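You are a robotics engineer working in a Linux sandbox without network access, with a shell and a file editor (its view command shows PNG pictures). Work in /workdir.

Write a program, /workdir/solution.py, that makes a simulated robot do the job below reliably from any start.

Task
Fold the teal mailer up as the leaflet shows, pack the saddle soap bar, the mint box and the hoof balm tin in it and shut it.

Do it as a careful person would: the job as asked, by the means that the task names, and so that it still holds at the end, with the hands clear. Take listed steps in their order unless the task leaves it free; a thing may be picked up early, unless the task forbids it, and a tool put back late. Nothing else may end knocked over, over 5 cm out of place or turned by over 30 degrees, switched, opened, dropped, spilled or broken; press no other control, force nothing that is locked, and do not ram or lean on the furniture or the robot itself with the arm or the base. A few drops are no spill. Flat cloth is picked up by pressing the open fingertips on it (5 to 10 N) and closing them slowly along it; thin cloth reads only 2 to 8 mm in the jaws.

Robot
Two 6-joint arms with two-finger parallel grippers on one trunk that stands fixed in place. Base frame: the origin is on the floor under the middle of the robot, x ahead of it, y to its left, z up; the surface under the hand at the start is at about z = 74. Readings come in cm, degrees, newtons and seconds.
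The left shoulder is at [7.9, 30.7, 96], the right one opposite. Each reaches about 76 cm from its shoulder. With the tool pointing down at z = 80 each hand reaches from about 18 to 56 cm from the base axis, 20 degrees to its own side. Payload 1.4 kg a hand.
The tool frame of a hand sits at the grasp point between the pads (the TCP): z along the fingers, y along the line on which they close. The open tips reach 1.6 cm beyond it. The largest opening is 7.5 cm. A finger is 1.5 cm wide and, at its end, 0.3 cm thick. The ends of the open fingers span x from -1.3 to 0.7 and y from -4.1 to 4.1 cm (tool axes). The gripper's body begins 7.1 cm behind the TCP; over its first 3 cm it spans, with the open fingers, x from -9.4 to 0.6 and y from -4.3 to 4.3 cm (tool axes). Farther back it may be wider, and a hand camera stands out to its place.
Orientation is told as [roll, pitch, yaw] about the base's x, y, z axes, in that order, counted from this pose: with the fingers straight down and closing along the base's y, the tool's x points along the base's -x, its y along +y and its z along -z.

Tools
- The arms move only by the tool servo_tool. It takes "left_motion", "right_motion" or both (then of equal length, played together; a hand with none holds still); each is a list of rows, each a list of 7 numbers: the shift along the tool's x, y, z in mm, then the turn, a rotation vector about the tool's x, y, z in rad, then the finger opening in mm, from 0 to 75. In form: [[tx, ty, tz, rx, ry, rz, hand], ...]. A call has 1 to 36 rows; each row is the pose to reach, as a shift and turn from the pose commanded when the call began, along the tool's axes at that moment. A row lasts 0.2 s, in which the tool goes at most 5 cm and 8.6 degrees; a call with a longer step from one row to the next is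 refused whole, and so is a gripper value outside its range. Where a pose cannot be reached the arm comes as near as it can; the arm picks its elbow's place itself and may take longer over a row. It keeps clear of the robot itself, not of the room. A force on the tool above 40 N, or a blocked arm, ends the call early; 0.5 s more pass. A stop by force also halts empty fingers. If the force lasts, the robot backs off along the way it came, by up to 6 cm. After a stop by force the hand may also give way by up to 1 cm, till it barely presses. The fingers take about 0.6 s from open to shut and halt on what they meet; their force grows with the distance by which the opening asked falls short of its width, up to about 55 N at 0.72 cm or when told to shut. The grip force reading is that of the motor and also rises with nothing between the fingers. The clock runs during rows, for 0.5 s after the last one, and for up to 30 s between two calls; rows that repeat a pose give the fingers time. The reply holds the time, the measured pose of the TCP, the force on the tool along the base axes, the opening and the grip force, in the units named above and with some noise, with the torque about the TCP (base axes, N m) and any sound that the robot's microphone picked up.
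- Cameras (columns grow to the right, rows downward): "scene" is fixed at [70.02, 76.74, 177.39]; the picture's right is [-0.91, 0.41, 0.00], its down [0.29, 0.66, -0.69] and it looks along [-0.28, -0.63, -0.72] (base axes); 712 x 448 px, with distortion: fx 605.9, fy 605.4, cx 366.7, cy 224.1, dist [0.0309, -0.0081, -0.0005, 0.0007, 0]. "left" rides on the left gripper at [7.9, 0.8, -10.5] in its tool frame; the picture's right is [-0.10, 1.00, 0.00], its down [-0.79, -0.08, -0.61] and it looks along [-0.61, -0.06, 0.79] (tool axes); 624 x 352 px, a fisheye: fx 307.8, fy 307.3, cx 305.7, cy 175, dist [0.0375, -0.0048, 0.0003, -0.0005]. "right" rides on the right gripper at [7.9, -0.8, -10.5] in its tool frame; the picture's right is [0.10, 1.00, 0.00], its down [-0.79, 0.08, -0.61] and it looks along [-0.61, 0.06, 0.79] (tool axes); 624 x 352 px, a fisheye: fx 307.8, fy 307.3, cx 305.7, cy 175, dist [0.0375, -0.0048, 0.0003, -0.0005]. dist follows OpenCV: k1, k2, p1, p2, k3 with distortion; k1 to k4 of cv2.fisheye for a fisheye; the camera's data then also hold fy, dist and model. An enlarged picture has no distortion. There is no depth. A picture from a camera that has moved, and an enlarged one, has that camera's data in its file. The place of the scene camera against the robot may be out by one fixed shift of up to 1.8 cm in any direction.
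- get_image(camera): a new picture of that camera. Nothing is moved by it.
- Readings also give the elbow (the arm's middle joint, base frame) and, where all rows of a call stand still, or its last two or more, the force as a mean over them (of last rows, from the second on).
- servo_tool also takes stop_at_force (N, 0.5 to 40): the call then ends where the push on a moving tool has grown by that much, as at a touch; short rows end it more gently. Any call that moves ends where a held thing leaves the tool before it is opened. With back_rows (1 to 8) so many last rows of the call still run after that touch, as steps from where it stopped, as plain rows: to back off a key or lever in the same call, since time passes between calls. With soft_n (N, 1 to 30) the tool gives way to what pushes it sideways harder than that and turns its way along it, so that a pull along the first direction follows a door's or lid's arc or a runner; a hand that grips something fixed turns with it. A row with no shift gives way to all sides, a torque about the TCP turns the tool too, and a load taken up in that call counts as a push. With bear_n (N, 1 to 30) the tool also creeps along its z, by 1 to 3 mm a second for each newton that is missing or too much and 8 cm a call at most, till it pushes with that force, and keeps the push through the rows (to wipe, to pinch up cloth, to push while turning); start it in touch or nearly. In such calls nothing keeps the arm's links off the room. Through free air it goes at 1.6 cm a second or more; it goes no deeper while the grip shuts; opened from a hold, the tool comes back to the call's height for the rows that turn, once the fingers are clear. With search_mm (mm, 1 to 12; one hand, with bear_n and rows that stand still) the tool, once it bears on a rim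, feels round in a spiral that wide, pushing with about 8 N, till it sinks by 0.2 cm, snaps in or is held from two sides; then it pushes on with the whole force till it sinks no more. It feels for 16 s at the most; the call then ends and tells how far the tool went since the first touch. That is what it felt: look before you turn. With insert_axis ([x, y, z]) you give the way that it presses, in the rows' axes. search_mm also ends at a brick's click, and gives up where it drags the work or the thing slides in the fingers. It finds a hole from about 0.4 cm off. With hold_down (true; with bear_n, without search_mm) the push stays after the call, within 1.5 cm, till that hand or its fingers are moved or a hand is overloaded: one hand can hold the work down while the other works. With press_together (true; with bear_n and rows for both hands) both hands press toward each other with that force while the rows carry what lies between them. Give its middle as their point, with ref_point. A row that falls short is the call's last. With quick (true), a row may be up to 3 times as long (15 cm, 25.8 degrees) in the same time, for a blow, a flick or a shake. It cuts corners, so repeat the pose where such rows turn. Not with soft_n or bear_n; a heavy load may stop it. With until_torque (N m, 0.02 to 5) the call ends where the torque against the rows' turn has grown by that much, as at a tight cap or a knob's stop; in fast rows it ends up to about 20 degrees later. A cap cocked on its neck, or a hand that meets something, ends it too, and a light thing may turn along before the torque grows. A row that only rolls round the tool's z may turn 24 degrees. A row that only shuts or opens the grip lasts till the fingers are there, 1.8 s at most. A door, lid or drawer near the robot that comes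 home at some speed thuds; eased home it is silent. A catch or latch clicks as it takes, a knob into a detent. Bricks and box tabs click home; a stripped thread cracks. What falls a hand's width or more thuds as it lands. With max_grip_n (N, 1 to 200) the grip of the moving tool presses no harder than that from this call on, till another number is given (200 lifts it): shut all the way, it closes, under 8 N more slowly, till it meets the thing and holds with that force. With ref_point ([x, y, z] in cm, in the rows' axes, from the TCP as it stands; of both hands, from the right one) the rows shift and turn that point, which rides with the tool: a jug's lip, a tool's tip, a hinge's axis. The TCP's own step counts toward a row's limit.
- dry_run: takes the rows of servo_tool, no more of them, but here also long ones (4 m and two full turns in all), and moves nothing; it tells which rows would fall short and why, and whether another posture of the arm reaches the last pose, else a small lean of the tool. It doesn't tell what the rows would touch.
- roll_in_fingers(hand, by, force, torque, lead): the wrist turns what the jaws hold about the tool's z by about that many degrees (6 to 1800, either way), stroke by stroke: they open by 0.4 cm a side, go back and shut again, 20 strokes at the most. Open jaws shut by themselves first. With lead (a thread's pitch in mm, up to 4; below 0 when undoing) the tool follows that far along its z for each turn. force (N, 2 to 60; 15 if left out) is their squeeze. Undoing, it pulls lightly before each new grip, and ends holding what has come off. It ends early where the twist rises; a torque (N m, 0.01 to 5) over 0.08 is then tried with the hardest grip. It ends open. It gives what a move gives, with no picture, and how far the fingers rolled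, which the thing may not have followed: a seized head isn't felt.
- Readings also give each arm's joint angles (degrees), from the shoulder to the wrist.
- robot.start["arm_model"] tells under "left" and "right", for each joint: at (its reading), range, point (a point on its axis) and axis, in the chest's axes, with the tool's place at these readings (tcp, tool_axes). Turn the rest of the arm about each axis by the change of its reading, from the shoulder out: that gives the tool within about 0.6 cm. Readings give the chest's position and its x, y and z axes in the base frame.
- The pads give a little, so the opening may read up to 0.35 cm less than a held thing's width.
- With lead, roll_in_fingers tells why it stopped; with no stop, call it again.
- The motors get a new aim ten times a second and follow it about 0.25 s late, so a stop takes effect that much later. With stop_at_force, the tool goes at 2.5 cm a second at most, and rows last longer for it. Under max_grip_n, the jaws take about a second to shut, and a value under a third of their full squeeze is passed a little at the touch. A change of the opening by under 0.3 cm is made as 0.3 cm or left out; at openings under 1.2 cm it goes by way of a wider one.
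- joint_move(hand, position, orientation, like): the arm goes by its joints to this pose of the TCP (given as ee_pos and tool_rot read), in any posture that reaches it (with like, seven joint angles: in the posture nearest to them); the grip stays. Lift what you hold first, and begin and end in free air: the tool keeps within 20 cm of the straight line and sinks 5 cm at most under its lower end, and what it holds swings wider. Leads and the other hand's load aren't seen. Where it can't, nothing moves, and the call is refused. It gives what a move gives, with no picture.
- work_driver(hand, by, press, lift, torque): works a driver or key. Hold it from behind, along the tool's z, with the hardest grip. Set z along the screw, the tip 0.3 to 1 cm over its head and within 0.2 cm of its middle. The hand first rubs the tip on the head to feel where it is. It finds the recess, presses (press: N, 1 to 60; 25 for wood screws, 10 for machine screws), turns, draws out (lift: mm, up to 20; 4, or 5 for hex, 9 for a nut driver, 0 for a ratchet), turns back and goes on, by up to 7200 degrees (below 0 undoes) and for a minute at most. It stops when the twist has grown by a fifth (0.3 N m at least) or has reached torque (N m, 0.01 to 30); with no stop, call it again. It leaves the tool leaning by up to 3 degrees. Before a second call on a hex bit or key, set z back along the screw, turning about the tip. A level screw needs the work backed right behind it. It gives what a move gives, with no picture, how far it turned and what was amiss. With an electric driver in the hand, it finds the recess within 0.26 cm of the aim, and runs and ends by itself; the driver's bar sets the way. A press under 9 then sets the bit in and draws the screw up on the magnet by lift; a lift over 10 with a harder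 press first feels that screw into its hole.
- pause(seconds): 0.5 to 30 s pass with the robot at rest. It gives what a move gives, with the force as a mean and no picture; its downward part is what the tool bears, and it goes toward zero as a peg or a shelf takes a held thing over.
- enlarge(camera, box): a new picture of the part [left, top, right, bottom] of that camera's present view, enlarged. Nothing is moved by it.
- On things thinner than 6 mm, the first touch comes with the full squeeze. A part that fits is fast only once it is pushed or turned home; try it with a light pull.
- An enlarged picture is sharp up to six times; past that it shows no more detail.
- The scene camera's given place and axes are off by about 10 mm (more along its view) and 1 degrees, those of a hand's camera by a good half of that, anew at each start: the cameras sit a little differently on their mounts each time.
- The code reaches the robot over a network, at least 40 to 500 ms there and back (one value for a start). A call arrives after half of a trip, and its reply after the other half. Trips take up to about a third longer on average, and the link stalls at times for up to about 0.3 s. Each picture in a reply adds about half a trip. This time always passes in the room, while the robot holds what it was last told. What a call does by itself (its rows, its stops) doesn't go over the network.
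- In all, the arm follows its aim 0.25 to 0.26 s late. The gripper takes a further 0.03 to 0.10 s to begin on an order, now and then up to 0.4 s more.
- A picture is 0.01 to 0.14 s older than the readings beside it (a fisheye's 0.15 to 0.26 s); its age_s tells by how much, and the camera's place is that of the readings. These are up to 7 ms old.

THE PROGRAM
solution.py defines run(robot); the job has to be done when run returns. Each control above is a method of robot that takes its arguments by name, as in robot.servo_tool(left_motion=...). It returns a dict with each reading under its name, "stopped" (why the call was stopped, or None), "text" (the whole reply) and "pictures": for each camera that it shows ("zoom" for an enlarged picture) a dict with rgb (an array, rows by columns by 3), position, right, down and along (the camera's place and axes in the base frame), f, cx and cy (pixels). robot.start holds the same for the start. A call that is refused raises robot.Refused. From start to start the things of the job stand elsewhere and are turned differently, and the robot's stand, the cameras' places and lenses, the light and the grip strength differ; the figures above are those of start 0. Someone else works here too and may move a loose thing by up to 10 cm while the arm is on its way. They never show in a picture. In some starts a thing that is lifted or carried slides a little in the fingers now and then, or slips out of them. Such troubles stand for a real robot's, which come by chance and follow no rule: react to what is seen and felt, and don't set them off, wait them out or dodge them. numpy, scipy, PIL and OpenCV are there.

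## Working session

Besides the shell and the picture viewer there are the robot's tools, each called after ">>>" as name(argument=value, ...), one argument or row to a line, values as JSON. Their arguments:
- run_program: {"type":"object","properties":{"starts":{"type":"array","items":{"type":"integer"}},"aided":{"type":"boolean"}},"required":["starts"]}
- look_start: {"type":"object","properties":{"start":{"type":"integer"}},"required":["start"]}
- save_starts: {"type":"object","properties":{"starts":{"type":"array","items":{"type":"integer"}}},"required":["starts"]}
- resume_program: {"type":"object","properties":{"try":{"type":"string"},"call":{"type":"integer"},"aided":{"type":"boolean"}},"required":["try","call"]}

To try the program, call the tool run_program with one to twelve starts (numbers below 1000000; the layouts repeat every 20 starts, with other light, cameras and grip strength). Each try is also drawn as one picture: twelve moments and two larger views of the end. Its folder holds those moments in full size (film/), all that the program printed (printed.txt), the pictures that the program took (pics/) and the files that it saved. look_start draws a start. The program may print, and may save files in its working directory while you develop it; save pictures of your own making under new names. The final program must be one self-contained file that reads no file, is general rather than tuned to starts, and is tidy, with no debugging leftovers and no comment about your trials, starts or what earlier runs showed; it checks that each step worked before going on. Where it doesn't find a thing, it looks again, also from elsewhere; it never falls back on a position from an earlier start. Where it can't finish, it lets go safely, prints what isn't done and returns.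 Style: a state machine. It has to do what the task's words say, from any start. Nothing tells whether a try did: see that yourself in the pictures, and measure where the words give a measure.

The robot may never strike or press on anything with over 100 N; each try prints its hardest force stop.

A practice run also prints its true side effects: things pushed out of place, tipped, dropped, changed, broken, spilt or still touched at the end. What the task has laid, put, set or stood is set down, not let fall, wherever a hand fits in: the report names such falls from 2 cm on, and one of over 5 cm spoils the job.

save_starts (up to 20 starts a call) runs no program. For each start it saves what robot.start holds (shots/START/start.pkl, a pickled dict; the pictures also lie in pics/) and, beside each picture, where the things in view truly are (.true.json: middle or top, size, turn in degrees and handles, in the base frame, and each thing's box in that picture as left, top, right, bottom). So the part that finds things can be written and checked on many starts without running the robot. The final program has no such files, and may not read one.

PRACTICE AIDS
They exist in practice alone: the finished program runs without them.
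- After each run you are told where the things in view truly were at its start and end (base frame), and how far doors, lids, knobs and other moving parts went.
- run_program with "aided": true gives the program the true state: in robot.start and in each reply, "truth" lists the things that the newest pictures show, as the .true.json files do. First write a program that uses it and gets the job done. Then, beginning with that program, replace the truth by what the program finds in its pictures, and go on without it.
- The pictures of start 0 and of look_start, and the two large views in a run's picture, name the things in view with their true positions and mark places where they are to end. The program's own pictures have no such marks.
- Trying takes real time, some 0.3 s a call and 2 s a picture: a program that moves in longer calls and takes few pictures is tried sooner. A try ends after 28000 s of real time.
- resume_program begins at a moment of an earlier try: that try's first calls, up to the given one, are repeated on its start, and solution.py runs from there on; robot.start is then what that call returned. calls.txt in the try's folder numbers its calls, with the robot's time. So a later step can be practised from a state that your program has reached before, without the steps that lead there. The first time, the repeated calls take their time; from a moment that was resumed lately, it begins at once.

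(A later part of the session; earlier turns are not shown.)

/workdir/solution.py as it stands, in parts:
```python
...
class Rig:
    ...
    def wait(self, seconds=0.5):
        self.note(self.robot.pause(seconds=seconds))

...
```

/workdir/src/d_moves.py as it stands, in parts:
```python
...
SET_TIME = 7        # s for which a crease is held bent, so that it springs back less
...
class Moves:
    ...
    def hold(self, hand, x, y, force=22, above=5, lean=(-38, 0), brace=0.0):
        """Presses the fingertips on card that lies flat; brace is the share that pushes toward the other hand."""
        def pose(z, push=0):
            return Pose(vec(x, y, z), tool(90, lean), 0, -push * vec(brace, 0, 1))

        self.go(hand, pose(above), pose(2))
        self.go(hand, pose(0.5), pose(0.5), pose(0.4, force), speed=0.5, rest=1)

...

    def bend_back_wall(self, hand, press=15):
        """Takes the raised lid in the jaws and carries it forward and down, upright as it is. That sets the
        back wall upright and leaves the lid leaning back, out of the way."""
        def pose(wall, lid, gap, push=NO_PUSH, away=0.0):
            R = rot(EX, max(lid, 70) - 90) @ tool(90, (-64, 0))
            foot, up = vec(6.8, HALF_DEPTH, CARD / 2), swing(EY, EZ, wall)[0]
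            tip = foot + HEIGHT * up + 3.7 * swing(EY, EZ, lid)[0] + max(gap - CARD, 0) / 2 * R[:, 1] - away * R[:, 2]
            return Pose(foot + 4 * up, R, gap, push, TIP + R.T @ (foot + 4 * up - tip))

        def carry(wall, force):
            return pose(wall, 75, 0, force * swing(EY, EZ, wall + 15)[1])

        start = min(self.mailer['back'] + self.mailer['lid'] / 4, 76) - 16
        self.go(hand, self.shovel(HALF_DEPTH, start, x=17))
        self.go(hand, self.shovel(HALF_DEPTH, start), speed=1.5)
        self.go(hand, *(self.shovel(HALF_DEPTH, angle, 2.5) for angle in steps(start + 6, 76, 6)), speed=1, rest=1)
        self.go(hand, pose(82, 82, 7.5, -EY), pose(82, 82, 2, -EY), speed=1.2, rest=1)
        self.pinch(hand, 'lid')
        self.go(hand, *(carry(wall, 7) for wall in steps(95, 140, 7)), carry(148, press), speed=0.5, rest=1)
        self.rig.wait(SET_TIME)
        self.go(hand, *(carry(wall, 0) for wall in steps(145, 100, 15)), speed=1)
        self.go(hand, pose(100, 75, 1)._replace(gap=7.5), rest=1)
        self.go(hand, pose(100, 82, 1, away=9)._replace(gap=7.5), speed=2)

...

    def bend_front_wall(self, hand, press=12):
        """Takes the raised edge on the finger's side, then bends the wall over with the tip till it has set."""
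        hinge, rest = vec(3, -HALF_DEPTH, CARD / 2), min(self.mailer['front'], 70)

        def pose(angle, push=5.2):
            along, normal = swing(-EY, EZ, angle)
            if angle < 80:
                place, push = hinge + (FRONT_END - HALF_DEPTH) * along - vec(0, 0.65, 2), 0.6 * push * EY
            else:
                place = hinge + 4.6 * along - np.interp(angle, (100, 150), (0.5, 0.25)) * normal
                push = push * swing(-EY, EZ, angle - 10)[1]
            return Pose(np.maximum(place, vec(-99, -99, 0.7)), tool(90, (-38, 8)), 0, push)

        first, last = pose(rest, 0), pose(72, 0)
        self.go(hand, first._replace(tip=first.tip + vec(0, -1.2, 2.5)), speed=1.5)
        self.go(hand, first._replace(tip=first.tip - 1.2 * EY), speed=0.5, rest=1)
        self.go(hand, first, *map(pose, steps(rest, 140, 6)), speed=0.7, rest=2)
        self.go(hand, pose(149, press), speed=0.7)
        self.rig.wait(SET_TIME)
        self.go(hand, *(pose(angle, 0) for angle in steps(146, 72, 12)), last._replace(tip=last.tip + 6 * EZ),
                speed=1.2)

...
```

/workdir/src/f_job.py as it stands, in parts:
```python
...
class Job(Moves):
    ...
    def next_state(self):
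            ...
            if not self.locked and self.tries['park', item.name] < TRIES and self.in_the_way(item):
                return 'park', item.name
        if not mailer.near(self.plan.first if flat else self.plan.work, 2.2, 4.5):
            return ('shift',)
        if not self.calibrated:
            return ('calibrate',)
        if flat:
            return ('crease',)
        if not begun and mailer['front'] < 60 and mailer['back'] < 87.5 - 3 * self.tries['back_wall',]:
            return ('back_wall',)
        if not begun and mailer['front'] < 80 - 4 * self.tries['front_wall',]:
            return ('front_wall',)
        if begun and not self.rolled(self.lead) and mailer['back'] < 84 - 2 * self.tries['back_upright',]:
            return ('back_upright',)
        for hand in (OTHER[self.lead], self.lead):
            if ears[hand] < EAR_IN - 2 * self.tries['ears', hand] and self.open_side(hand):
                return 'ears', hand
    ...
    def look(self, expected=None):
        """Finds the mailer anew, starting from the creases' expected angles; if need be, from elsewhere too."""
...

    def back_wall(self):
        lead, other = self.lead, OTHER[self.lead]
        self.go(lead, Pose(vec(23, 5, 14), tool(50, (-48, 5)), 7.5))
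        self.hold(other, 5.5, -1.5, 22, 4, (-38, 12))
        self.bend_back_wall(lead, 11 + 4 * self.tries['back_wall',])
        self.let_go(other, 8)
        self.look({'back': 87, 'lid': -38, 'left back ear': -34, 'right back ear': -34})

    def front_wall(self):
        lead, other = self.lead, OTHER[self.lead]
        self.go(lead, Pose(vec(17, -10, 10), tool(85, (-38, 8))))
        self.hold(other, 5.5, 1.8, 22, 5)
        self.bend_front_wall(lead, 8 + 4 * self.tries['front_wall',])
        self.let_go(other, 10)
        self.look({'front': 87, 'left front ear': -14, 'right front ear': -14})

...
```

```bash
cd /workdir; python3 - <<'P'
s=open('src/f_job.py').read()
s=s.replace("mailer['back'] < 87.5 - 3 * self.tries['back_wall',]","mailer['back'] < 88.5 - 3 * self.tries['back_wall',]")
s=s.replace("self.bend_back_wall(lead, 11 + 4 * self.tries['back_wall',])","self.bend_back_wall(lead, 15 + 3 * self.tries['back_wall',])")
s=s.replace("self.hold(other, 5.5, 1.8, 22, 5)","self.hold(other, 5.5, 1.8, 19, 5)")
s=s.replace("""    def back_wall(self):
        lead""","""    def back_wall(self):
        \"\"\"The wall has to stay fully upright: if it leans out, its ears will stand in the side walls' way.\"\"\"
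        lead""")
s=s.replace("self.look({'back': 87, 'lid': -38, 'left back ear': -34, 'right back ear': -34})","self.look({'back': 88, 'lid': -40, 'left back ear': -39, 'right back ear': -39})")
open('src/f_job.py','w').write(s)
s=open('src/d_moves.py').read()
old="""carry(148, press), speed=0.5, rest=1)
        self.rig.wait(SET_TIME)"""
assert old in s
s=s.replace(old,old.replace("wait(SET_TIME)","wait(2 * SET_TIME)"))
s=s.replace("def bend_back_wall(self, hand, press=15):","def bend_back_wall(self, hand, press):").replace("def bend_front_wall(self, hand, press=12):","def bend_front_wall(self, hand, press):")
open('src/d_moves.py','w').write(s)
P
diff -r src_137 src; python3 dev/build.py; cp solution.py final_142.py; rm -rf src_142; cp -r src src_142
```

```text
diff -r src_137/d_moves.py src/d_moves.py
191c191
<     def bend_back_wall(self, hand, press=15):
---
>     def bend_back_wall(self, hand, press):
210c210
<         self.rig.wait(SET_TIME)
---
>         self.rig.wait(2 * SET_TIME)
228c228
<     def bend_front_wall(self, hand, press=12):
---
>     def bend_front_wall(self, hand, press):
diff -r src_137/f_job.py src/f_job.py
135,137c135,138
<         for wall in ('back', 'front'):
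<             if not begun and mailer[wall] < 80 - 4 * self.tries[wall + '_wall',]:
<                 return (wall + '_wall',)
---
>         if not begun and mailer['front'] < 60 and mailer['back'] < 88.5 - 3 * self.tries['back_wall',]:
>             return ('back_wall',)
>         if not begun and mailer['front'] < 80 - 4 * self.tries['front_wall',]:
>             return ('front_wall',)
337a339
>         """The wall has to stay fully upright: if it leans out, its ears will stand in the side walls' way."""
341c343
<         self.bend_back_wall(lead, 11 + 4 * self.tries['back_wall',])
---
>         self.bend_back_wall(lead, 15 + 3 * self.tries['back_wall',])
343c345
<         self.look({'back': 87, 'lid': -38, 'left back ear': -34, 'right back ear': -34})
---
>         self.look({'back': 88, 'lid': -40, 'left back ear': -39, 'right back ear': -39})
348c350
<         self.hold(other, 5.5, 1.8, 22, 5)
---
>         self.hold(other, 5.5, 1.8, 19, 5)
```

>>> run_program(
  starts=[116,117,118,119,120,121,122,123,124,125,126,127],
)

```text
start 116: the program ran to its end; ended at 1406 s after 517 calls; force stops 0; side effects: none; picture: runs/142_start116/film.png
truly, at the start (base frame, cm): teal mailer middle [29.5, 11.4, 74.1], turned -124.0 degrees; saddle soap bar middle [51.0, 24.5, 74.9], turned 101.0 degrees; teal mailer inside top [29.8, 11.2, 74.3], turned -124.0 degrees; mint box middle [41.8, 37.1, 74.8], turned -127.0 degrees; hoof balm tin middle [41.0, -31.8, 74.9], turned 4.0 degrees; teal mailer left inner wall middle [40.3, 27.5, 74.1], turned to -0.0 degrees (shut 90.0, open 0.0); teal mailer left wall top middle [38.4, 24.7, 74.1], turned to -0.0 degrees (shut 90.0, open 0.0); teal mailer left front ear middle [29.0, 25.3, 74.1],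 turned to -0.0 degrees (shut 90.0, open 0.0); teal mailer left outer wall middle [36.4, 21.8, 74.1], turned to -0.0 degrees (shut 90.0, open 0.0); teal mailer right back ear middle [29.9, -2.5, 74.1], turned to 0.0 degrees (shut 90.0, open 0.0); teal mailer right outer wall middle [22.5, 1.0, 74.1], turned to -0.0 degrees (shut 90.0, open 0.0); teal mailer right wall top middle [20.5, -1.9, 74.1], turned to -0.0 degrees (shut 90.0, open 0.0); teal mailer right inner wall middle [18.6, -4.7, 74.1], turned to -0.0 degrees (shut 90.0, open 0.0); teal mailer right lid wing middle [37.2, -6.5, 74.1], turned to 0.0 degrees (shut 90.0, open 0.0); teal mailer left back ear middle [42.5, 16.2, 74.1], turned to 0.0 degrees (shut 90.0, open 0.0); teal mailer back wall middle [36.4, 6.8, 74.1], turned to -0.0 degrees (shut 90.0, open 0.0)
truly, at the end (base frame, cm): teal mailer left wall top middle [36.1, 3.1, 80.5], turned to 82.9 degrees (shut 90.0, open 0.0); teal mailer right wall top middle [36.4, -15.0, 80.5], turned to 90.3 degrees (shut 90.0, open 0.0); teal mailer left lid wing middle [36.2, 2.2, 77.9], turned to 90.4 degrees (shut 90.0, open 0.0); teal mailer left outer wall middle [36.1, 3.4, 77.3], turned to 89.6 degrees (shut 90.0, open 0.0); teal mailer right lid wing middle [36.6, -14.1, 77.9], turned to 91.9 degrees (shut 90.0, open 0.0); teal mailer right outer wall middle [36.4, -15.3, 77.3], turned to 89.6 degrees (shut 90.0, open 0.0); teal mailer left inner wall middle [36.1, 2.7, 77.5], turned to 96.4 degrees (shut 90.0, open 0.0); teal mailer right inner wall middle [36.4, -14.6, 77.4], turned to 89.0 degrees (shut 90.0, open 0.0); teal mailer lid middle [36.3, -6.0, 80.2], turned to 91.4 degrees (shut 90.0, open 0.0); teal mailer front wall middle [31.1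, -6.1, 77.3], turned to 89.2 degrees (shut 90.0, open 0.0); teal mailer back wall middle [41.3, -5.9, 77.3], turned to 91.2 degrees (shut 90.0, open 0.0); mailer leaflet middle [66.5, 2.9, 87.3], turned -92.0 degrees
truly, parts that move: teal mailer left inner wall turns from 90 (shut) to 0 (open) degrees: -0 at the start, -1.3 to 100.1 on the way, 96.4 at the end; teal mailer left wall top turns from 90 (shut) to 0 (open) degrees: -0 at the start, -1.3 to 99.5 on the way, 82.9 at the end; teal mailer left front ear turns from 90 (shut) to 0 (open) degrees: -0 at the start, -35.8 to 172 on the way, 89.5 at the end; teal mailer left outer wall turns from 90 (shut) to 0 (open) degrees: -0 at the start, -0 to 90.5 on the way, 89.6 at the end; teal mailer right back ear turns from 90 (shut) to 0 (open) degrees: 0 at the start, -69.9 to 158.2 on the way, 89.5 at the end; teal mailer right outer wall turns from 90 (shut) to 0 (open) degrees: -0 at the start, -0 to 90.6 on the way, 89.6 at the end; teal mailer right wall top turns from 90 (shut) to 0 (open) degrees: -0 at the start, -0.1 to 90.9 on the way, 90.3 at the end; teal mailer right inner wall turns from 90 (shut) to 0 (open) degrees: -0 at the start, -0 to 116.3 on the way, 89 at the end
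survey
park saddle soap bar
park hoof balm tin
shift
shift
calibrate
crease
shift
shift
back wall
front wall
ears left
back upright
ears right
back upright
ears right
back upright
side right
shift
side right
side left
pack saddle soap bar
pack mint box
pack hoof balm tin
tuck
wing left
square wing right
close
The mailer is folded, packed and shut.

start 117: the program ran to its end; ended at 1393 s after 496 calls; force stops 0; side effects: none; picture: runs/142_start117/film.png
truly, at the start (base frame, cm): teal mailer middle [41.3, 3.2, 74.1], turned -95.0 degrees; saddle soap bar middle [66.3, 24.6, 74.9], turned -105.0 degrees; teal mailer inside top [41.7, 3.1, 74.3], turned -95.0 degrees; mint box middle [42.4, 34.7, 74.8], turned 145.0 degrees; hoof balm tin middle [41.2, -30.2, 74.9], turned -155.0 degrees; teal mailer left front ear middle [34.1, 15.1, 74.1], turned to -0.0 degrees (shut 90.0, open 0.0); teal mailer left inner wall middle [43.0, 22.5, 74.1], turned to -0.0 degrees (shut 90.0, open 0.0); teal mailer left wall top middle [42.7, 19.1, 74.1], turned to -0.0 degrees (shut 90.0, open 0.0); teal mailer left outer wall middle [42.4, 15.6, 74.1], turned to -0.0 degrees (shut 90.0, open 0.0); teal mailer right front ear middle [32.2, -7.3, 74.1], turned to -0.0 degrees (shut 90.0, open 0.0); teal mailer front wall middle [33.1, 3.9, 74.1], turned to 0.0 degrees (shut 90.0, open 0.0); teal mailer right outer wall middle [40.2, -9.3, 74.1], turned to -0.0 degrees (shut 90.0, open 0.0); teal mailer right wall top middle [39.9, -12.8, 74.1], turned to -0.0 degrees (shut 90.0, open 0.0); teal mailer left back ear middle [50.4, 13.7, 74.1], turned to 0.0 degrees (shut 90.0, open 0.0); teal mailer right inner wall middle [39.6, -16.1, 74.1], turned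 to -0.0 degrees (shut 90.0, open 0.0); teal mailer right back ear middle [48.5, -8.7, 74.1], turned to 0.0 degrees (shut 90.0, open 0.0)
truly, at the end (base frame, cm): teal mailer right wall top middle [38.7, -10.1, 80.5], turned to 82.0 degrees (shut 90.0, open 0.0); teal mailer left wall top middle [39.3, 7.9, 80.5], turned to 79.8 degrees (shut 90.0, open 0.0); teal mailer right lid wing middle [38.8, -9.3, 77.9], turned to 90.0 degrees (shut 90.0, open 0.0); teal mailer right outer wall middle [38.6, -10.5, 77.3], turned to 89.6 degrees (shut 90.0, open 0.0); teal mailer right inner wall middle [38.7, -9.8, 77.5], turned to 97.3 degrees (shut 90.0, open 0.0); teal mailer left lid wing middle [39.4, 7.0, 77.9], turned to 90.8 degrees (shut 90.0, open 0.0); teal mailer left outer wall middle [39.3, 8.2, 77.3], turned to 89.6 degrees (shut 90.0, open 0.0); teal mailer left inner wall middle [39.3, 7.5, 77.5], turned to 99.4 degrees (shut 90.0, open 0.0); teal mailer lid middle [39.0, -1.1, 80.2], turned to 91.4 degrees (shut 90.0, open 0.0); teal mailer front wall middle [33.8, -0.9, 77.3], turned to 89.2 degrees (shut 90.0, open 0.0); teal mailer back wall middle [44.1, -1.3, 77.3], turned to 91.2 degrees (shut 90.0, open 0.0)
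truly, parts that move: teal mailer left front ear turns from 90 (shut) to 0 (open) degrees: -0 at the start, -13.5 to 165.5 on the way, 89.5 at the end; teal mailer left inner wall turns from 90 (shut) to 0 (open) degrees: -0 at the start, -0 to 104 on the way, 99.4 at the end; teal mailer left wall top turns from 90 (shut) to 0 (open) degrees: -0 at the start, -0 to 99.4 on the way, 79.8 at the end; teal mailer left outer wall turns from 90 (shut) to 0 (open) degrees: -0 at the start, -0 to 90.6 on the way, 89.6 at the end; teal mailer right front ear turns from 90 (shut) to 0 (open) degrees: -0 at the start, -13.5 to 163.9 on the way, 89.5 at the end; teal mailer front wall turns from 90 (shut) to 0 (open) degrees: 0 at the start, 0 to 141.4 on the way, 89.2 at the end; teal mailer right outer wall turns from 90 (shut) to 0 (open) degrees: -0 at the start, -0 to 90.5 on the way, 89.6 at the end; teal mailer right wall top turns from 90 (shut) to 0 (open) degrees: -0 at the start, -0 to 99.7 on the way, 82 at the end
survey
park mint box
park hoof balm tin
shift
calibrate
crease
back wall
shift
front wall
shift
shift
back wall
front wall
shift
ears left
back upright
ears right
back upright
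side right
shift
side left
pack saddle soap bar
pack mint box
pack hoof balm tin
tuck
shift
wing left
close
The mailer is folded, packed and shut.

start 118: the program ran to its end; ended at 1186 s after 450 calls; force stops 0; side effects: none; picture: runs/142_start118/film.png
truly, at the start (base frame, cm): teal mailer middle [33.8, -4.6, 74.1], turned -107.0 degrees; saddle soap bar middle [42.0, 40.4, 74.9], turned -2.0 degrees; teal mailer inside top [34.2, -4.8, 74.3], turned -107.0 degrees; mint box middle [47.9, 28.2, 74.8], turned 167.0 degrees; hoof balm tin middle [42.9, -27.8, 74.9], turned 173.0 degrees; teal mailer right outer wall middle [30.2, -16.6, 74.1], turned to -0.0 degrees (shut 90.0, open 0.0); teal mailer right front ear middle [22.8, -13.1, 74.1], turned to -0.0 degrees (shut 90.0, open 0.0); teal mailer right wall top middle [29.2, -20.0, 74.1], turned to -0.0 degrees (shut 90.0, open 0.0); teal mailer right back ear middle [38.4, -17.8, 74.1], turned to 0.0 degrees (shut 90.0, open 0.0); teal mailer front wall middle [25.9, -2.3, 74.1], turned to 0.0 degrees (shut 90.0, open 0.0); teal mailer back wall middle [41.8, -7.0, 74.1], turned to -0.0 degrees (shut 90.0, open 0.0); teal mailer right inner wall middle [28.3, -23.2, 74.1], turned to -0.0 degrees (shut 90.0, open 0.0); teal mailer left front ear middle [29.3, 8.5, 74.1], turned to -0.0 degrees (shut 90.0, open 0.0); teal mailer left wall top middle [38.4, 10.7, 74.1], turned to -0.0 degrees (shut 90.0, open 0.0); teal mailer left inner wall middle [39.4, 13.9, 74.1], turned to -0.0 degrees (shut 90.0, open 0.0); teal mailer left outer wall middle [37.4, 7.3, 74.1], turned to -0.0 degrees (shut 90.0, open 0.0)
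truly, at the end (base frame, cm): teal mailer right wall top middle [39.2, -9.5, 80.5], turned to 80.4 degrees (shut 90.0, open 0.0); teal mailer left wall top middle [40.0, 8.5, 80.5], turned to 81.1 degrees (shut 90.0, open 0.0); teal mailer right lid wing middle [39.4, -8.8, 77.9], turned to 89.1 degrees (shut 90.0, open 0.0); teal mailer right outer wall middle [39.2, -9.9, 77.3], turned to 89.6 degrees (shut 90.0, open 0.0); teal mailer right inner wall middle [39.3, -9.2, 77.5], turned to 98.9 degrees (shut 90.0, open 0.0); teal mailer left lid wing middle [40.1, 7.5, 77.9], turned to 92.7 degrees (shut 90.0, open 0.0); teal mailer left outer wall middle [40.0, 8.8, 77.3], turned to 89.6 degrees (shut 90.0, open 0.0); teal mailer left inner wall middle [40.0, 8.1, 77.5], turned to 98.1 degrees (shut 90.0, open 0.0); teal mailer lid middle [39.6, -0.5, 80.2], turned to 91.4 degrees (shut 90.0, open 0.0); teal mailer front wall middle [34.4, -0.3, 77.3], turned to 89.2 degrees (shut 90.0, open 0.0); teal mailer back wall middle [44.7, -0.7, 77.3], turned to 91.2 degrees (shut 90.0, open 0.0); mailer leaflet middle [74.0, -9.1, 87.3], turned -88.0 degrees
truly, parts that move: teal mailer right outer wall turns from 90 (shut) to 0 (open) degrees: -0 at the start, -0.1 to 90.4 on the way, 89.6 at the end; teal mailer right front ear turns from 90 (shut) to 0 (open) degrees: -0 at the start, -35.4 to 170.2 on the way, 89.5 at the end; teal mailer right wall top turns from 90 (shut) to 0 (open) degrees: -0 at the start, -0 to 99.5 on the way, 80.4 at the end; teal mailer right back ear turns from 90 (shut) to 0 (open) degrees: 0 at the start, -75.6 to 156.6 on the way, 89.5 at the end; teal mailer front wall turns from 90 (shut) to 0 (open) degrees: 0 at the start, 0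 to 148.9 on the way, 89.2 at the end; teal mailer back wall turns from 90 (shut) to 0 (open) degrees: -0 at the start, -0.1 to 160.3 on the way, 91.2 at the end; teal mailer right inner wall turns from 90 (shut) to 0 (open) degrees: -0 at the start, -0 to 107.7 on the way, 98.9 at the end; teal mailer left front ear turns from 90 (shut) to 0 (open) degrees: -0 at the start, -35.4 to 167.2 on the way, 89.5 at the end
survey
park mint box
park hoof balm tin
shift
shift
calibrate
crease
shift
back wall
front wall
ears left
shift
back upright
ears right
back upright
side right
side left
shift
pack saddle soap bar
pack mint box
pack hoof balm tin
tuck
wing right
close
The mailer is folded, packed and shut.

start 119: the program ran to its end; ended at 1188 s after 419 calls; force stops 0; side effects: none; picture: runs/142_start119/film.png
truly, at the start (base frame, cm): teal mailer middle [31.1, -5.0, 74.1], turned -55.0 degrees; saddle soap bar middle [44.6, 19.3, 74.9], turned 72.0 degrees; teal mailer inside top [31.5, -4.8, 74.3], turned -55.0 degrees; mint box middle [59.2, 32.8, 74.8], turned 110.0 degrees; hoof balm tin middle [45.3, -36.8, 74.9], turned 26.0 degrees; teal mailer left back ear middle [31.3, 8.9, 74.1], turned to 0.0 degrees (shut 90.0, open 0.0); teal mailer left lid wing middle [38.4, 13.1, 74.1], turned to 0.0 degrees (shut 90.0, open 0.0); teal mailer right front ear middle [31.0, -18.9, 74.1], turned to -0.0 degrees (shut 90.0, open 0.0); teal mailer left inner wall middle [19.9, 10.8, 74.1], turned to -0.0 degrees (shut 90.0, open 0.0); teal mailer left wall top middle [21.9, 8.0, 74.1], turned to -0.0 degrees (shut 90.0, open 0.0); teal mailer front wall middle [24.4, -9.8, 74.1], turned to 0.0 degrees (shut 90.0, open 0.0); teal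 mailer left outer wall middle [23.9, 5.2, 74.1], turned to -0.0 degrees (shut 90.0, open 0.0); teal mailer right outer wall middle [38.4, -15.2, 74.1], turned to -0.0 degrees (shut 90.0, open 0.0); teal mailer right wall top middle [40.4, -18.0, 74.1], turned to -0.0 degrees (shut 90.0, open 0.0); teal mailer right inner wall middle [42.4, -20.8, 74.1], turned to -0.0 degrees (shut 90.0, open 0.0); teal mailer right back ear middle [44.3, -9.5, 74.1], turned to 0.0 degrees (shut 90.0, open 0.0)
truly, at the end (base frame, cm): teal mailer right wall top middle [38.6, -9.4, 80.5], turned to 80.4 degrees (shut 90.0, open 0.0); teal mailer left wall top middle [39.7, 8.6, 80.5], turned to 81.7 degrees (shut 90.0, open 0.0); teal mailer left lid wing middle [39.8, 7.8, 77.9], turned to 89.1 degrees (shut 90.0, open 0.0); teal mailer right outer wall middle [38.6, -9.7, 77.3], turned to 89.6 degrees (shut 90.0, open 0.0); teal mailer left outer wall middle [39.7, 9.0, 77.3], turned to 89.6 degrees (shut 90.0, open 0.0); teal mailer right inner wall middle [38.6, -9.0, 77.5], turned to 98.8 degrees (shut 90.0, open 0.0); teal mailer left inner wall middle [39.7, 8.2, 77.5], turned to 97.6 degrees (shut 90.0, open 0.0); teal mailer lid middle [39.2, -0.4, 80.2], turned to 91.4 degrees (shut 90.0, open 0.0); teal mailer front wall middle [34.0, -0.1, 77.3], turned to 89.2 degrees (shut 90.0, open 0.0); mailer leaflet middle [74.6, -7.3, 87.3], turned -94.0 degrees
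truly, parts that move: teal mailer left back ear turns from 90 (shut) to 0 (open) degrees: 0 at the start, -74.7 to 166.4 on the way, 89.5 at the end; teal mailer left lid wing turns from 90 (shut) to 0 (open) degrees: 0 at the start, 0 to 165.8 on the way, 89.1 at the end; teal mailer right front ear turns from 90 (shut) to 0 (open) degrees: -0 at the start, -44.6 to 166.7 on the way, 89.5 at the end; teal mailer left inner wall turns from 90 (shut) to 0 (open) degrees: -0 at the start, -0 to 101.8 on the way, 97.6 at the end; teal mailer left wall top turns from 90 (shut) to 0 (open) degrees: -0 at the start, -0 to 99.3 on the way, 81.7 at the end; teal mailer front wall turns from 90 (shut) to 0 (open) degrees: 0 at the start, 0 to 151.2 on the way, 89.2 at the end; teal mailer left outer wall turns from 90 (shut) to 0 (open) degrees: -0 at the start, -0 to 90.6 on the way, 89.6 at the end; teal mailer right outer wall turns from 90 (shut) to 0 (open) degrees: -0 at the start, -0 to 90.5 on the way, 89.6 at the end
survey
park saddle soap bar
shift
shift
calibrate
crease
back wall
front wall
ears left
back upright
ears right
back upright
side right
side left
pack saddle soap bar
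pack mint box
pack hoof balm tin
tuck
wing right
square wing left
close
The mailer is folded, packed and shut.

start 120: the program ran to its end; ended at 1356 s after 469 calls; force stops 0; side effects: none; picture: runs/142_start120/film.png
truly, at the start (base frame, cm): teal mailer middle [23.3, -9.7, 74.1], turned -127.0 degrees; saddle soap bar middle [62.7, 8.7, 74.9], turned -147.0 degrees; teal mailer inside top [23.6, -10.0, 74.3], turned -127.0 degrees; mint box middle [42.1, 12.4, 74.8], turned 122.0 degrees; hoof balm tin middle [26.0, -44.4, 74.9], turned 56.0 degrees; teal mailer right lid wing middle [30.1, -28.0, 74.1], turned to 0.0 degrees (shut 90.0, open 0.0); teal mailer lid middle [36.4, -19.6, 74.1], turned to -0.0 degrees (shut 90.0, open 0.0); teal mailer right back ear middle [23.0, -23.6, 74.1], turned to 0.0 degrees (shut 90.0, open 0.0); teal mailer back wall middle [29.9, -14.7, 74.1], turned to -0.0 degrees (shut 90.0, open 0.0); teal mailer tuck flap middle [42.6, -24.3, 74.1], turned to -0.0 degrees (shut 90.0, open 0.0); teal mailer right outer wall middle [15.8, -19.7, 74.1], turned to -0.0 degrees (shut 90.0, open 0.0); teal mailer right wall top middle [13.7, -22.4, 74.1], turned to -0.0 degrees (shut 90.0, open 0.0); teal mailer left lid wing middle [42.8, -11.3, 74.1], turned to 0.0 degrees (shut 90.0, open 0.0); teal mailer right inner wall middle [11.6, -25.2, 74.1], turned to -0.0 degrees (shut 90.0, open 0.0); teal mailer left back ear middle [36.6, -5.7, 74.1], turned to 0.0 degrees (shut 90.0, open 0.0); teal mailer front wall middle [16.7, -4.7, 74.1], turned to 0.0 degrees (shut 90.0, open 0.0)
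truly, at the end (base frame, cm): teal mailer right wall top middle [38.5, -6.1, 80.5], turned to 80.6 degrees (shut 90.0, open 0.0); teal mailer left wall top middle [38.5, 11.9, 80.5], turned to 80.7 degrees (shut 90.0, open 0.0); teal mailer right outer wall middle [38.5, -6.4, 77.3], turned to 89.6 degrees (shut 90.0, open 0.0); teal mailer left lid wing middle [38.7, 11.2, 77.9], turned to 89.1 degrees (shut 90.0, open 0.0); teal mailer right inner wall middle [38.5, -5.7, 77.5], turned to 98.6 degrees (shut 90.0, open 0.0); teal mailer left outer wall middle [38.5, 12.3, 77.3], turned to 89.6 degrees (shut 90.0, open 0.0); teal mailer left inner wall middle [38.5, 11.6, 77.5], turned to 98.6 degrees (shut 90.0, open 0.0); teal mailer lid middle [38.5, 2.9, 80.2], turned to 91.4 degrees (shut 90.0, open 0.0); teal mailer front wall middle [33.3, 2.9, 77.3], turned to 89.2 degrees (shut 90.0, open 0.0); teal mailer back wall middle [43.6, 2.9, 77.3], turned to 91.2 degrees (shut 90.0, open 0.0); mailer leaflet middle [58.2, -38.3, 87.3], turned -137.0 degrees
truly, parts that move: teal mailer right lid wing turns from 90 (shut) to 0 (open) degrees: 0 at the start, 0 to 154.5 on the way, 89.8 at the end; teal mailer lid turns from 90 (shut) to 0 (open) degrees: -0 at the start, -86.2 to 91.5 on the way, 91.4 at the end; teal mailer right back ear turns from 90 (shut) to 0 (open) degrees: 0 at the start, -76.5 to 157.6 on the way, 89.5 at the end; teal mailer back wall turns from 90 (shut) to 0 (open) degrees: -0 at the start, -0.2 to 160.6 on the way, 91.2 at the end; teal mailer tuck flap turns from 90 (shut) to 0 (open) degrees: -0 at the start, -0 to 139.4 on the way, 88.2 at the end; teal mailer right outer wall turns from 90 (shut) to 0 (open) degrees: -0 at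 the start, -0 to 90.5 on the way, 89.6 at the end; teal mailer right wall top turns from 90 (shut) to 0 (open) degrees: -0 at the start, -0 to 99.7 on the way, 80.6 at the end; teal mailer left lid wing turns from 90 (shut) to 0 (open) degrees: 0 at the start, 0 to 167.4 on the way, 89.1 at the end
survey
park saddle soap bar
park mint box
shift
shift
calibrate
shift
crease
back wall
shift
front wall
ears left
back upright
ears right
back upright
side right
side left
shift
pack saddle soap bar
pack mint box
pack hoof balm tin
tuck
wing right
square wing left
close
The mailer is folded, packed and shut.

start 121: the program ran to its end; ended at 1248 s after 480 calls; force stops 0; side effects: none; picture: runs/142_start121/film.png
truly, at the start (base frame, cm): teal mailer middle [22.1, -4.3, 74.1], turned -105.0 degrees; saddle soap bar middle [38.5, 22.3, 74.9], turned -6.0 degrees; teal mailer inside top [22.5, -4.4, 74.3], turned -105.0 degrees; mint box middle [20.4, 25.9, 74.8], turned -141.0 degrees; hoof balm tin middle [37.0, -32.6, 74.9], turned 38.0 degrees; teal mailer right lid wing middle [35.4, -18.7, 74.1], turned to 0.0 degrees (shut 90.0, open 0.0); teal mailer left inner wall middle [27.1, 14.4, 74.1], turned to -0.0 degrees (shut 90.0, open 0.0); teal mailer left wall top middle [26.2, 11.1, 74.1], turned to -0.0 degrees (shut 90.0, open 0.0); teal mailer left outer wall middle [25.3, 7.8, 74.1], turned to -0.0 degrees (shut 90.0, open 0.0); teal mailer left back ear middle [32.9, 4.5, 74.1], turned to 0.0 degrees (shut 90.0, open 0.0); teal mailer right back ear middle [27.2, -17.3, 74.1], turned to 0.0 degrees (shut 90.0, open 0.0); teal mailer lid middle [38.0, -8.5, 74.1], turned to -0.0 degrees (shut 90.0, open 0.0); teal mailer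 back wall middle [30.2, -6.5, 74.1], turned to -0.0 degrees (shut 90.0, open 0.0); teal mailer tuck flap middle [45.6, -10.5, 74.1], turned to -0.0 degrees (shut 90.0, open 0.0); teal mailer left lid wing middle [40.7, 1.6, 74.1], turned to 0.0 degrees (shut 90.0, open 0.0); teal mailer left front ear middle [17.1, 8.6, 74.1], turned to -0.0 degrees (shut 90.0, open 0.0)
truly, at the end (base frame, cm): teal mailer left wall top middle [40.0, 7.5, 80.5], turned to 81.8 degrees (shut 90.0, open 0.0); teal mailer right wall top middle [39.6, -10.5, 80.5], turned to 82.8 degrees (shut 90.0, open 0.0); teal mailer left lid wing middle [40.1, 6.6, 77.9], turned to 91.7 degrees (shut 90.0, open 0.0); teal mailer left outer wall middle [40.0, 7.8, 77.3], turned to 89.6 degrees (shut 90.0, open 0.0); teal mailer right lid wing middle [39.8, -9.6, 77.9], turned to 92.2 degrees (shut 90.0, open 0.0); teal mailer left inner wall middle [40.0, 7.1, 77.5], turned to 97.5 degrees (shut 90.0, open 0.0); teal mailer right outer wall middle [39.6, -10.8, 77.3], turned to 89.6 degrees (shut 90.0, open 0.0); teal mailer right inner wall middle [39.6, -10.1, 77.5], turned to 96.5 degrees (shut 90.0, open 0.0); teal mailer lid middle [39.8, -1.5, 80.2], turned to 91.4 degrees (shut 90.0, open 0.0); teal mailer front wall middle [34.6, -1.4, 77.3], turned to 89.2 degrees (shut 90.0, open 0.0); mailer leaflet middle [68.7, -10.5, 87.3], turned -86.0 degrees
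truly, parts that move: teal mailer right lid wing turns from 90 (shut) to 0 (open) degrees: 0 at the start, 0 to 167.1 on the way, 92.2 at the end; teal mailer left inner wall turns from 90 (shut) to 0 (open) degrees: -0 at the start, -0 to 104.8 on the way, 97.5 at the end; teal mailer left wall top turns from 90 (shut) to 0 (open) degrees: -0 at the start, -0 to 99.1 on the way, 81.8 at the end; teal mailer left outer wall turns from 90 (shut) to 0 (open) degrees: -0 at the start, -0 to 90.6 on the way, 89.6 at the end; teal mailer left back ear turns from 90 (shut) to 0 (open) degrees: 0 at the start, -76.1 to 169.4 on the way, 89.5 at the end; teal mailer right back ear turns from 90 (shut) to 0 (open) degrees: 0 at the start, -76.1 to 155.2 on the way, 89.5 at the end; teal mailer lid turns from 90 (shut) to 0 (open) degrees: -0 at the start, -87.7 to 91.5 on the way, 91.4 at the end; teal mailer back wall turns from 90 (shut) to 0 (open) degrees: -0 at the start, -0.2 to 160.5 on the way, 91.2 at the end
survey
park saddle soap bar
park hoof balm tin
shift
shift
calibrate
crease
shift
back wall
front wall
ears left
back upright
ears right
back upright
side right
side left
shift
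pack saddle soap bar
pack mint box
pack hoof balm tin
tuck
wing right
wing right
square wing left
square wing right
close
The mailer is folded, packed and shut.

start 122: the program ran to its end; ended at 1449 s after 476 calls; force stops 0; side effects: none; picture: runs/142_start122/film.png
truly, at the start (base frame, cm): teal mailer middle [34.2, 9.2, 74.1], turned -88.0 degrees; saddle soap bar middle [41.1, 51.0, 74.9], turned 147.0 degrees; teal mailer inside top [34.6, 9.2, 74.3], turned -88.0 degrees; mint box middle [48.9, 35.1, 74.8], turned 125.0 degrees; hoof balm tin middle [42.7, -18.8, 74.9], turned -44.0 degrees; teal mailer right front ear middle [26.5, -2.4, 74.1], turned to -0.0 degrees (shut 90.0, open 0.0); teal mailer right outer wall middle [34.7, -3.3, 74.1], turned to -0.0 degrees (shut 90.0, open 0.0); teal mailer left inner wall middle [33.5, 28.5, 74.1], turned to -0.0 degrees (shut 90.0, open 0.0); teal mailer right wall top middle [34.8, -6.8, 74.1], turned to -0.0 degrees (shut 90.0, open 0.0); teal mailer front wall middle [26.0, 8.8, 74.1], turned to 0.0 degrees (shut 90.0, open 0.0); teal mailer left wall top middle [33.6, 25.1, 74.1], turned to -0.0 degrees (shut 90.0, open 0.0); teal mailer right inner wall middle [35.0, -10.2, 74.1], turned to -0.0 degrees (shut 90.0, open 0.0); teal mailer left outer wall middle [33.8, 21.6, 74.1], turned to -0.0 degrees (shut 90.0, open 0.0); teal mailer right back ear middle [42.8, -1.8, 74.1], turned to 0.0 degrees (shut 90.0, open 0.0); teal mailer left back ear middle [42.0, 20.7, 74.1], turned to 0.0 degrees (shut 90.0, open 0.0); teal mailer left front ear middle [25.7, 20.1, 74.1], turned to -0.0 degrees (shut 90.0, open 0.0)
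truly, at the end (base frame, cm): teal mailer right wall top middle [39.3, -9.3, 80.5], turned to 83.4 degrees (shut 90.0, open 0.0); teal mailer left wall top middle [39.5, 8.7, 80.5], turned to 85.1 degrees (shut 90.0, open 0.0); teal mailer right lid wing middle [39.4, -8.5, 77.9], turned to 89.1 degrees (shut 90.0, open 0.0); teal mailer right outer wall middle [39.3, -9.7, 77.3], turned to 89.6 degrees (shut 90.0, open 0.0); teal mailer left lid wing middle [39.6, 7.9, 77.9], turned to 89.1 degrees (shut 90.0, open 0.0); teal mailer right inner wall middle [39.3, -8.9, 77.5], turned to 95.9 degrees (shut 90.0, open 0.0); teal mailer left outer wall middle [39.5, 9.0, 77.3], turned to 89.6 degrees (shut 90.0, open 0.0); teal mailer left inner wall middle [39.5, 8.3, 77.4], turned to 94.2 degrees (shut 90.0, open 0.0); teal mailer lid middle [39.4, -0.3, 80.2], turned to 91.4 degrees (shut 90.0, open 0.0); teal mailer front wall middle [34.2, -0.3, 77.3], turned to 89.2 degrees (shut 90.0, open 0.0); teal mailer tuck flap middle [34.5, -0.3, 77.2], turned to 88.2 degrees (shut 90.0, open 0.0); teal mailer back wall middle [44.5, -0.4, 77.3], turned to 91.2 degrees (shut 90.0, open 0.0); mailer leaflet middle [74.1, 5.2, 87.3], turned -98.0 degrees
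truly, parts that move: teal mailer right front ear turns from 90 (shut) to 0 (open) degrees: -0 at the start, -30.4 to 163 on the way, 89.5 at the end; teal mailer right outer wall turns from 90 (shut) to 0 (open) degrees: -0 at the start, -0 to 90.6 on the way, 89.6 at the end; teal mailer left inner wall turns from 90 (shut) to 0 (open) degrees: -0 at the start, -1.4 to 109.2 on the way, 94.2 at the end; teal mailer right wall top turns from 90 (shut) to 0 (open) degrees: -0 at the start, -0 to 96.7 on the way, 83.4 at the end; teal mailer front wall turns from 90 (shut) to 0 (open) degrees: 0 at the start, 0 to 147.7 on the way, 89.2 at the end; teal mailer left wall top turns from 90 (shut) to 0 (open) degrees: -0 at the start, -1.4 to 98.8 on the way, 85.1 at the end; teal mailer right inner wall turns from 90 (shut) to 0 (open) degrees: -0 at the start, -0 to 111.1 on the way, 95.9 at the end; teal mailer left outer wall turns from 90 (shut) to 0 (open) degrees: -0 at the start, -0 to 90.5 on the way, 89.6 at the end
survey
park hoof balm tin
shift
calibrate
crease
shift
back wall
front wall
ears left
back upright
ears right
back upright
side right
  setback: the mailer is not to be made out
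look
shift
side right
side left
lock left
pack saddle soap bar
pack mint box
pack hoof balm tin
tuck
wing right
square wing left
close
The mailer is folded, packed and shut.

start 123: the program ran to its end; ended at 1500 s after 545 calls; force stops 0; side effects: none; picture: runs/142_start123/film.png
truly, at the start (base frame, cm): teal mailer middle [25.2, 0.0, 74.1], turned -106.0 degrees; saddle soap bar middle [54.7, 31.5, 74.9], turned -75.0 degrees; teal mailer inside top [25.6, -0.1, 74.3], turned -106.0 degrees; mint box middle [48.2, 19.9, 74.8], turned 176.0 degrees; hoof balm tin middle [27.1, -41.9, 74.9], turned -137.0 degrees; teal mailer right back ear middle [29.9, -13.1, 74.1], turned to 0.0 degrees (shut 90.0, open 0.0); teal mailer right lid wing middle [38.0, -14.7, 74.1], turned to 0.0 degrees (shut 90.0, open 0.0); teal mailer right outer wall middle [21.7, -12.0, 74.1], turned to -0.0 degrees (shut 90.0, open 0.0); teal mailer right wall top middle [20.7, -15.4, 74.1], turned to -0.0 degrees (shut 90.0, open 0.0); teal mailer back wall middle [33.2, -2.4, 74.1], turned to -0.0 degrees (shut 90.0, open 0.0); teal mailer right inner wall middle [19.8, -18.6, 74.1], turned to -0.0 degrees (shut 90.0, open 0.0); teal mailer lid middle [41.0, -4.6, 74.1], turned to -0.0 degrees (shut 90.0, open 0.0); teal mailer right front ear middle [14.2, -8.6, 74.1], turned to -0.0 degrees (shut 90.0, open 0.0); teal mailer tuck flap middle [48.4, -6.8, 74.1], turned to -0.0 degrees (shut 90.0, open 0.0); teal mailer front wall middle [17.2, 2.3, 74.1], turned to 0.0 degrees (shut 90.0, open 0.0); teal mailer left back ear middle [36.1, 8.5, 74.1], turned to 0.0 degrees (shut 90.0, open 0.0)
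truly, at the end (base frame, cm): teal mailer left wall top middle [38.3, 3.6, 80.4], turned to 90.6 degrees (shut 90.0, open 0.0); teal mailer right wall top middle [38.4, -14.4, 80.5], turned to 90.1 degrees (shut 90.0, open 0.0); teal mailer left lid wing middle [38.4, 2.7, 77.9], turned to 92.9 degrees (shut 90.0, open 0.0); teal mailer left outer wall middle [38.3, 4.0, 77.3], turned to 89.6 degrees (shut 90.0, open 0.0); teal mailer left inner wall middle [38.3, 3.3, 77.4], turned to 88.8 degrees (shut 90.0, open 0.0); teal mailer right lid wing middle [38.6, -13.6, 77.9], turned to 89.9 degrees (shut 90.0, open 0.0); teal mailer right outer wall middle [38.5, -14.7, 77.3], turned to 89.6 degrees (shut 90.0, open 0.0); teal mailer right inner wall middle [38.4, -14.0, 77.4], turned to 89.3 degrees (shut 90.0, open 0.0); teal mailer lid middle [38.4, -5.4, 80.2], turned to 91.4 degrees (shut 90.0, open 0.0); teal mailer front wall middle [33.2, -5.4, 77.3], turned to 89.2 degrees (shut 90.0, open 0.0); teal mailer back wall middle [43.4, -5.3, 77.3], turned to 91.2 degrees (shut 90.0, open 0.0); mailer leaflet middle [69.1, -2.4, 87.3], turned -90.0 degrees
truly, parts that move: teal mailer right back ear turns from 90 (shut) to 0 (open) degrees: 0 at the start, -73.5 to 153.9 on the way, 89.5 at the end; teal mailer right lid wing turns from 90 (shut) to 0 (open) degrees: 0 at the start, 0 to 171.8 on the way, 89.9 at the end; teal mailer right outer wall turns from 90 (shut) to 0 (open) degrees: -0 at the start, -0.1 to 90.5 on the way, 89.6 at the end; teal mailer right wall top turns from 90 (shut) to 0 (open) degrees: -0 at the start, -0 to 99.6 on the way, 90.1 at the end; teal mailer back wall turns from 90 (shut) to 0 (open) degrees: -0 at the start, -0.2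 to 159.6 on the way, 91.2 at the end; teal mailer right inner wall turns from 90 (shut) to 0 (open) degrees: -0 at the start, -0 to 111.7 on the way, 89.3 at the end; teal mailer lid turns from 90 (shut) to 0 (open) degrees: -0 at the start, -86.9 to 91.5 on the way, 91.4 at the end; teal mailer right front ear turns from 90 (shut) to 0 (open) degrees: -0 at the start, -51.8 to 162.5 on the way, 89.4 at the end
survey
park mint box
shift
shift
calibrate
crease
shift
back wall
front wall
ears left
  setback: stopped in row 6 (left hand): the arm was blocked; the commanded pose is now the measured one
look
ears left
back upright
ears right
back upright
ears right
shift
back upright
side right
side right
side left
side left
pack saddle soap bar
pack mint box
pack hoof balm tin
tuck
wing left
wing right
square wing left
square wing right
close
The mailer is folded, packed and shut.

start 124: the program ran to its end; ended at 1281 s after 446 calls; force stops 0; side effects: none; picture: runs/142_start124/film.png
truly, at the start (base frame, cm): teal mailer middle [28.5, 1.9, 74.1], turned -127.0 degrees; saddle soap bar middle [53.1, 22.9, 74.9], turned -68.0 degrees; teal mailer inside top [28.8, 1.6, 74.3], turned -127.0 degrees; mint box middle [24.1, 24.9, 74.8], turned -44.0 degrees; hoof balm tin middle [42.1, -35.9, 74.9], turned -6.0 degrees; teal mailer left front ear middle [28.7, 15.8, 74.1], turned to -0.0 degrees (shut 90.0, open 0.0); teal mailer left outer wall middle [36.0, 11.8, 74.1], turned to -0.0 degrees (shut 90.0, open 0.0); teal mailer left wall top middle [38.1, 14.6, 74.1], turned to -0.0 degrees (shut 90.0, open 0.0); teal mailer left inner wall middle [40.2, 17.3, 74.1], turned to -0.0 degrees (shut 90.0, open 0.0); teal mailer front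 wall middle [21.9, 6.9, 74.1], turned to 0.0 degrees (shut 90.0, open 0.0); teal mailer left back ear middle [41.8, 5.9, 74.1], turned to 0.0 degrees (shut 90.0, open 0.0); teal mailer right outer wall middle [21.0, -8.1, 74.1], turned to -0.0 degrees (shut 90.0, open 0.0); teal mailer right back ear middle [28.2, -12.0, 74.1], turned to 0.0 degrees (shut 90.0, open 0.0); teal mailer right wall top middle [18.9, -10.9, 74.1], turned to -0.0 degrees (shut 90.0, open 0.0); teal mailer back wall middle [35.1, -3.1, 74.1], turned to -0.0 degrees (shut 90.0, open 0.0); teal mailer right front ear middle [15.2, -2.2, 74.1], turned to -0.0 degrees (shut 90.0, open 0.0)
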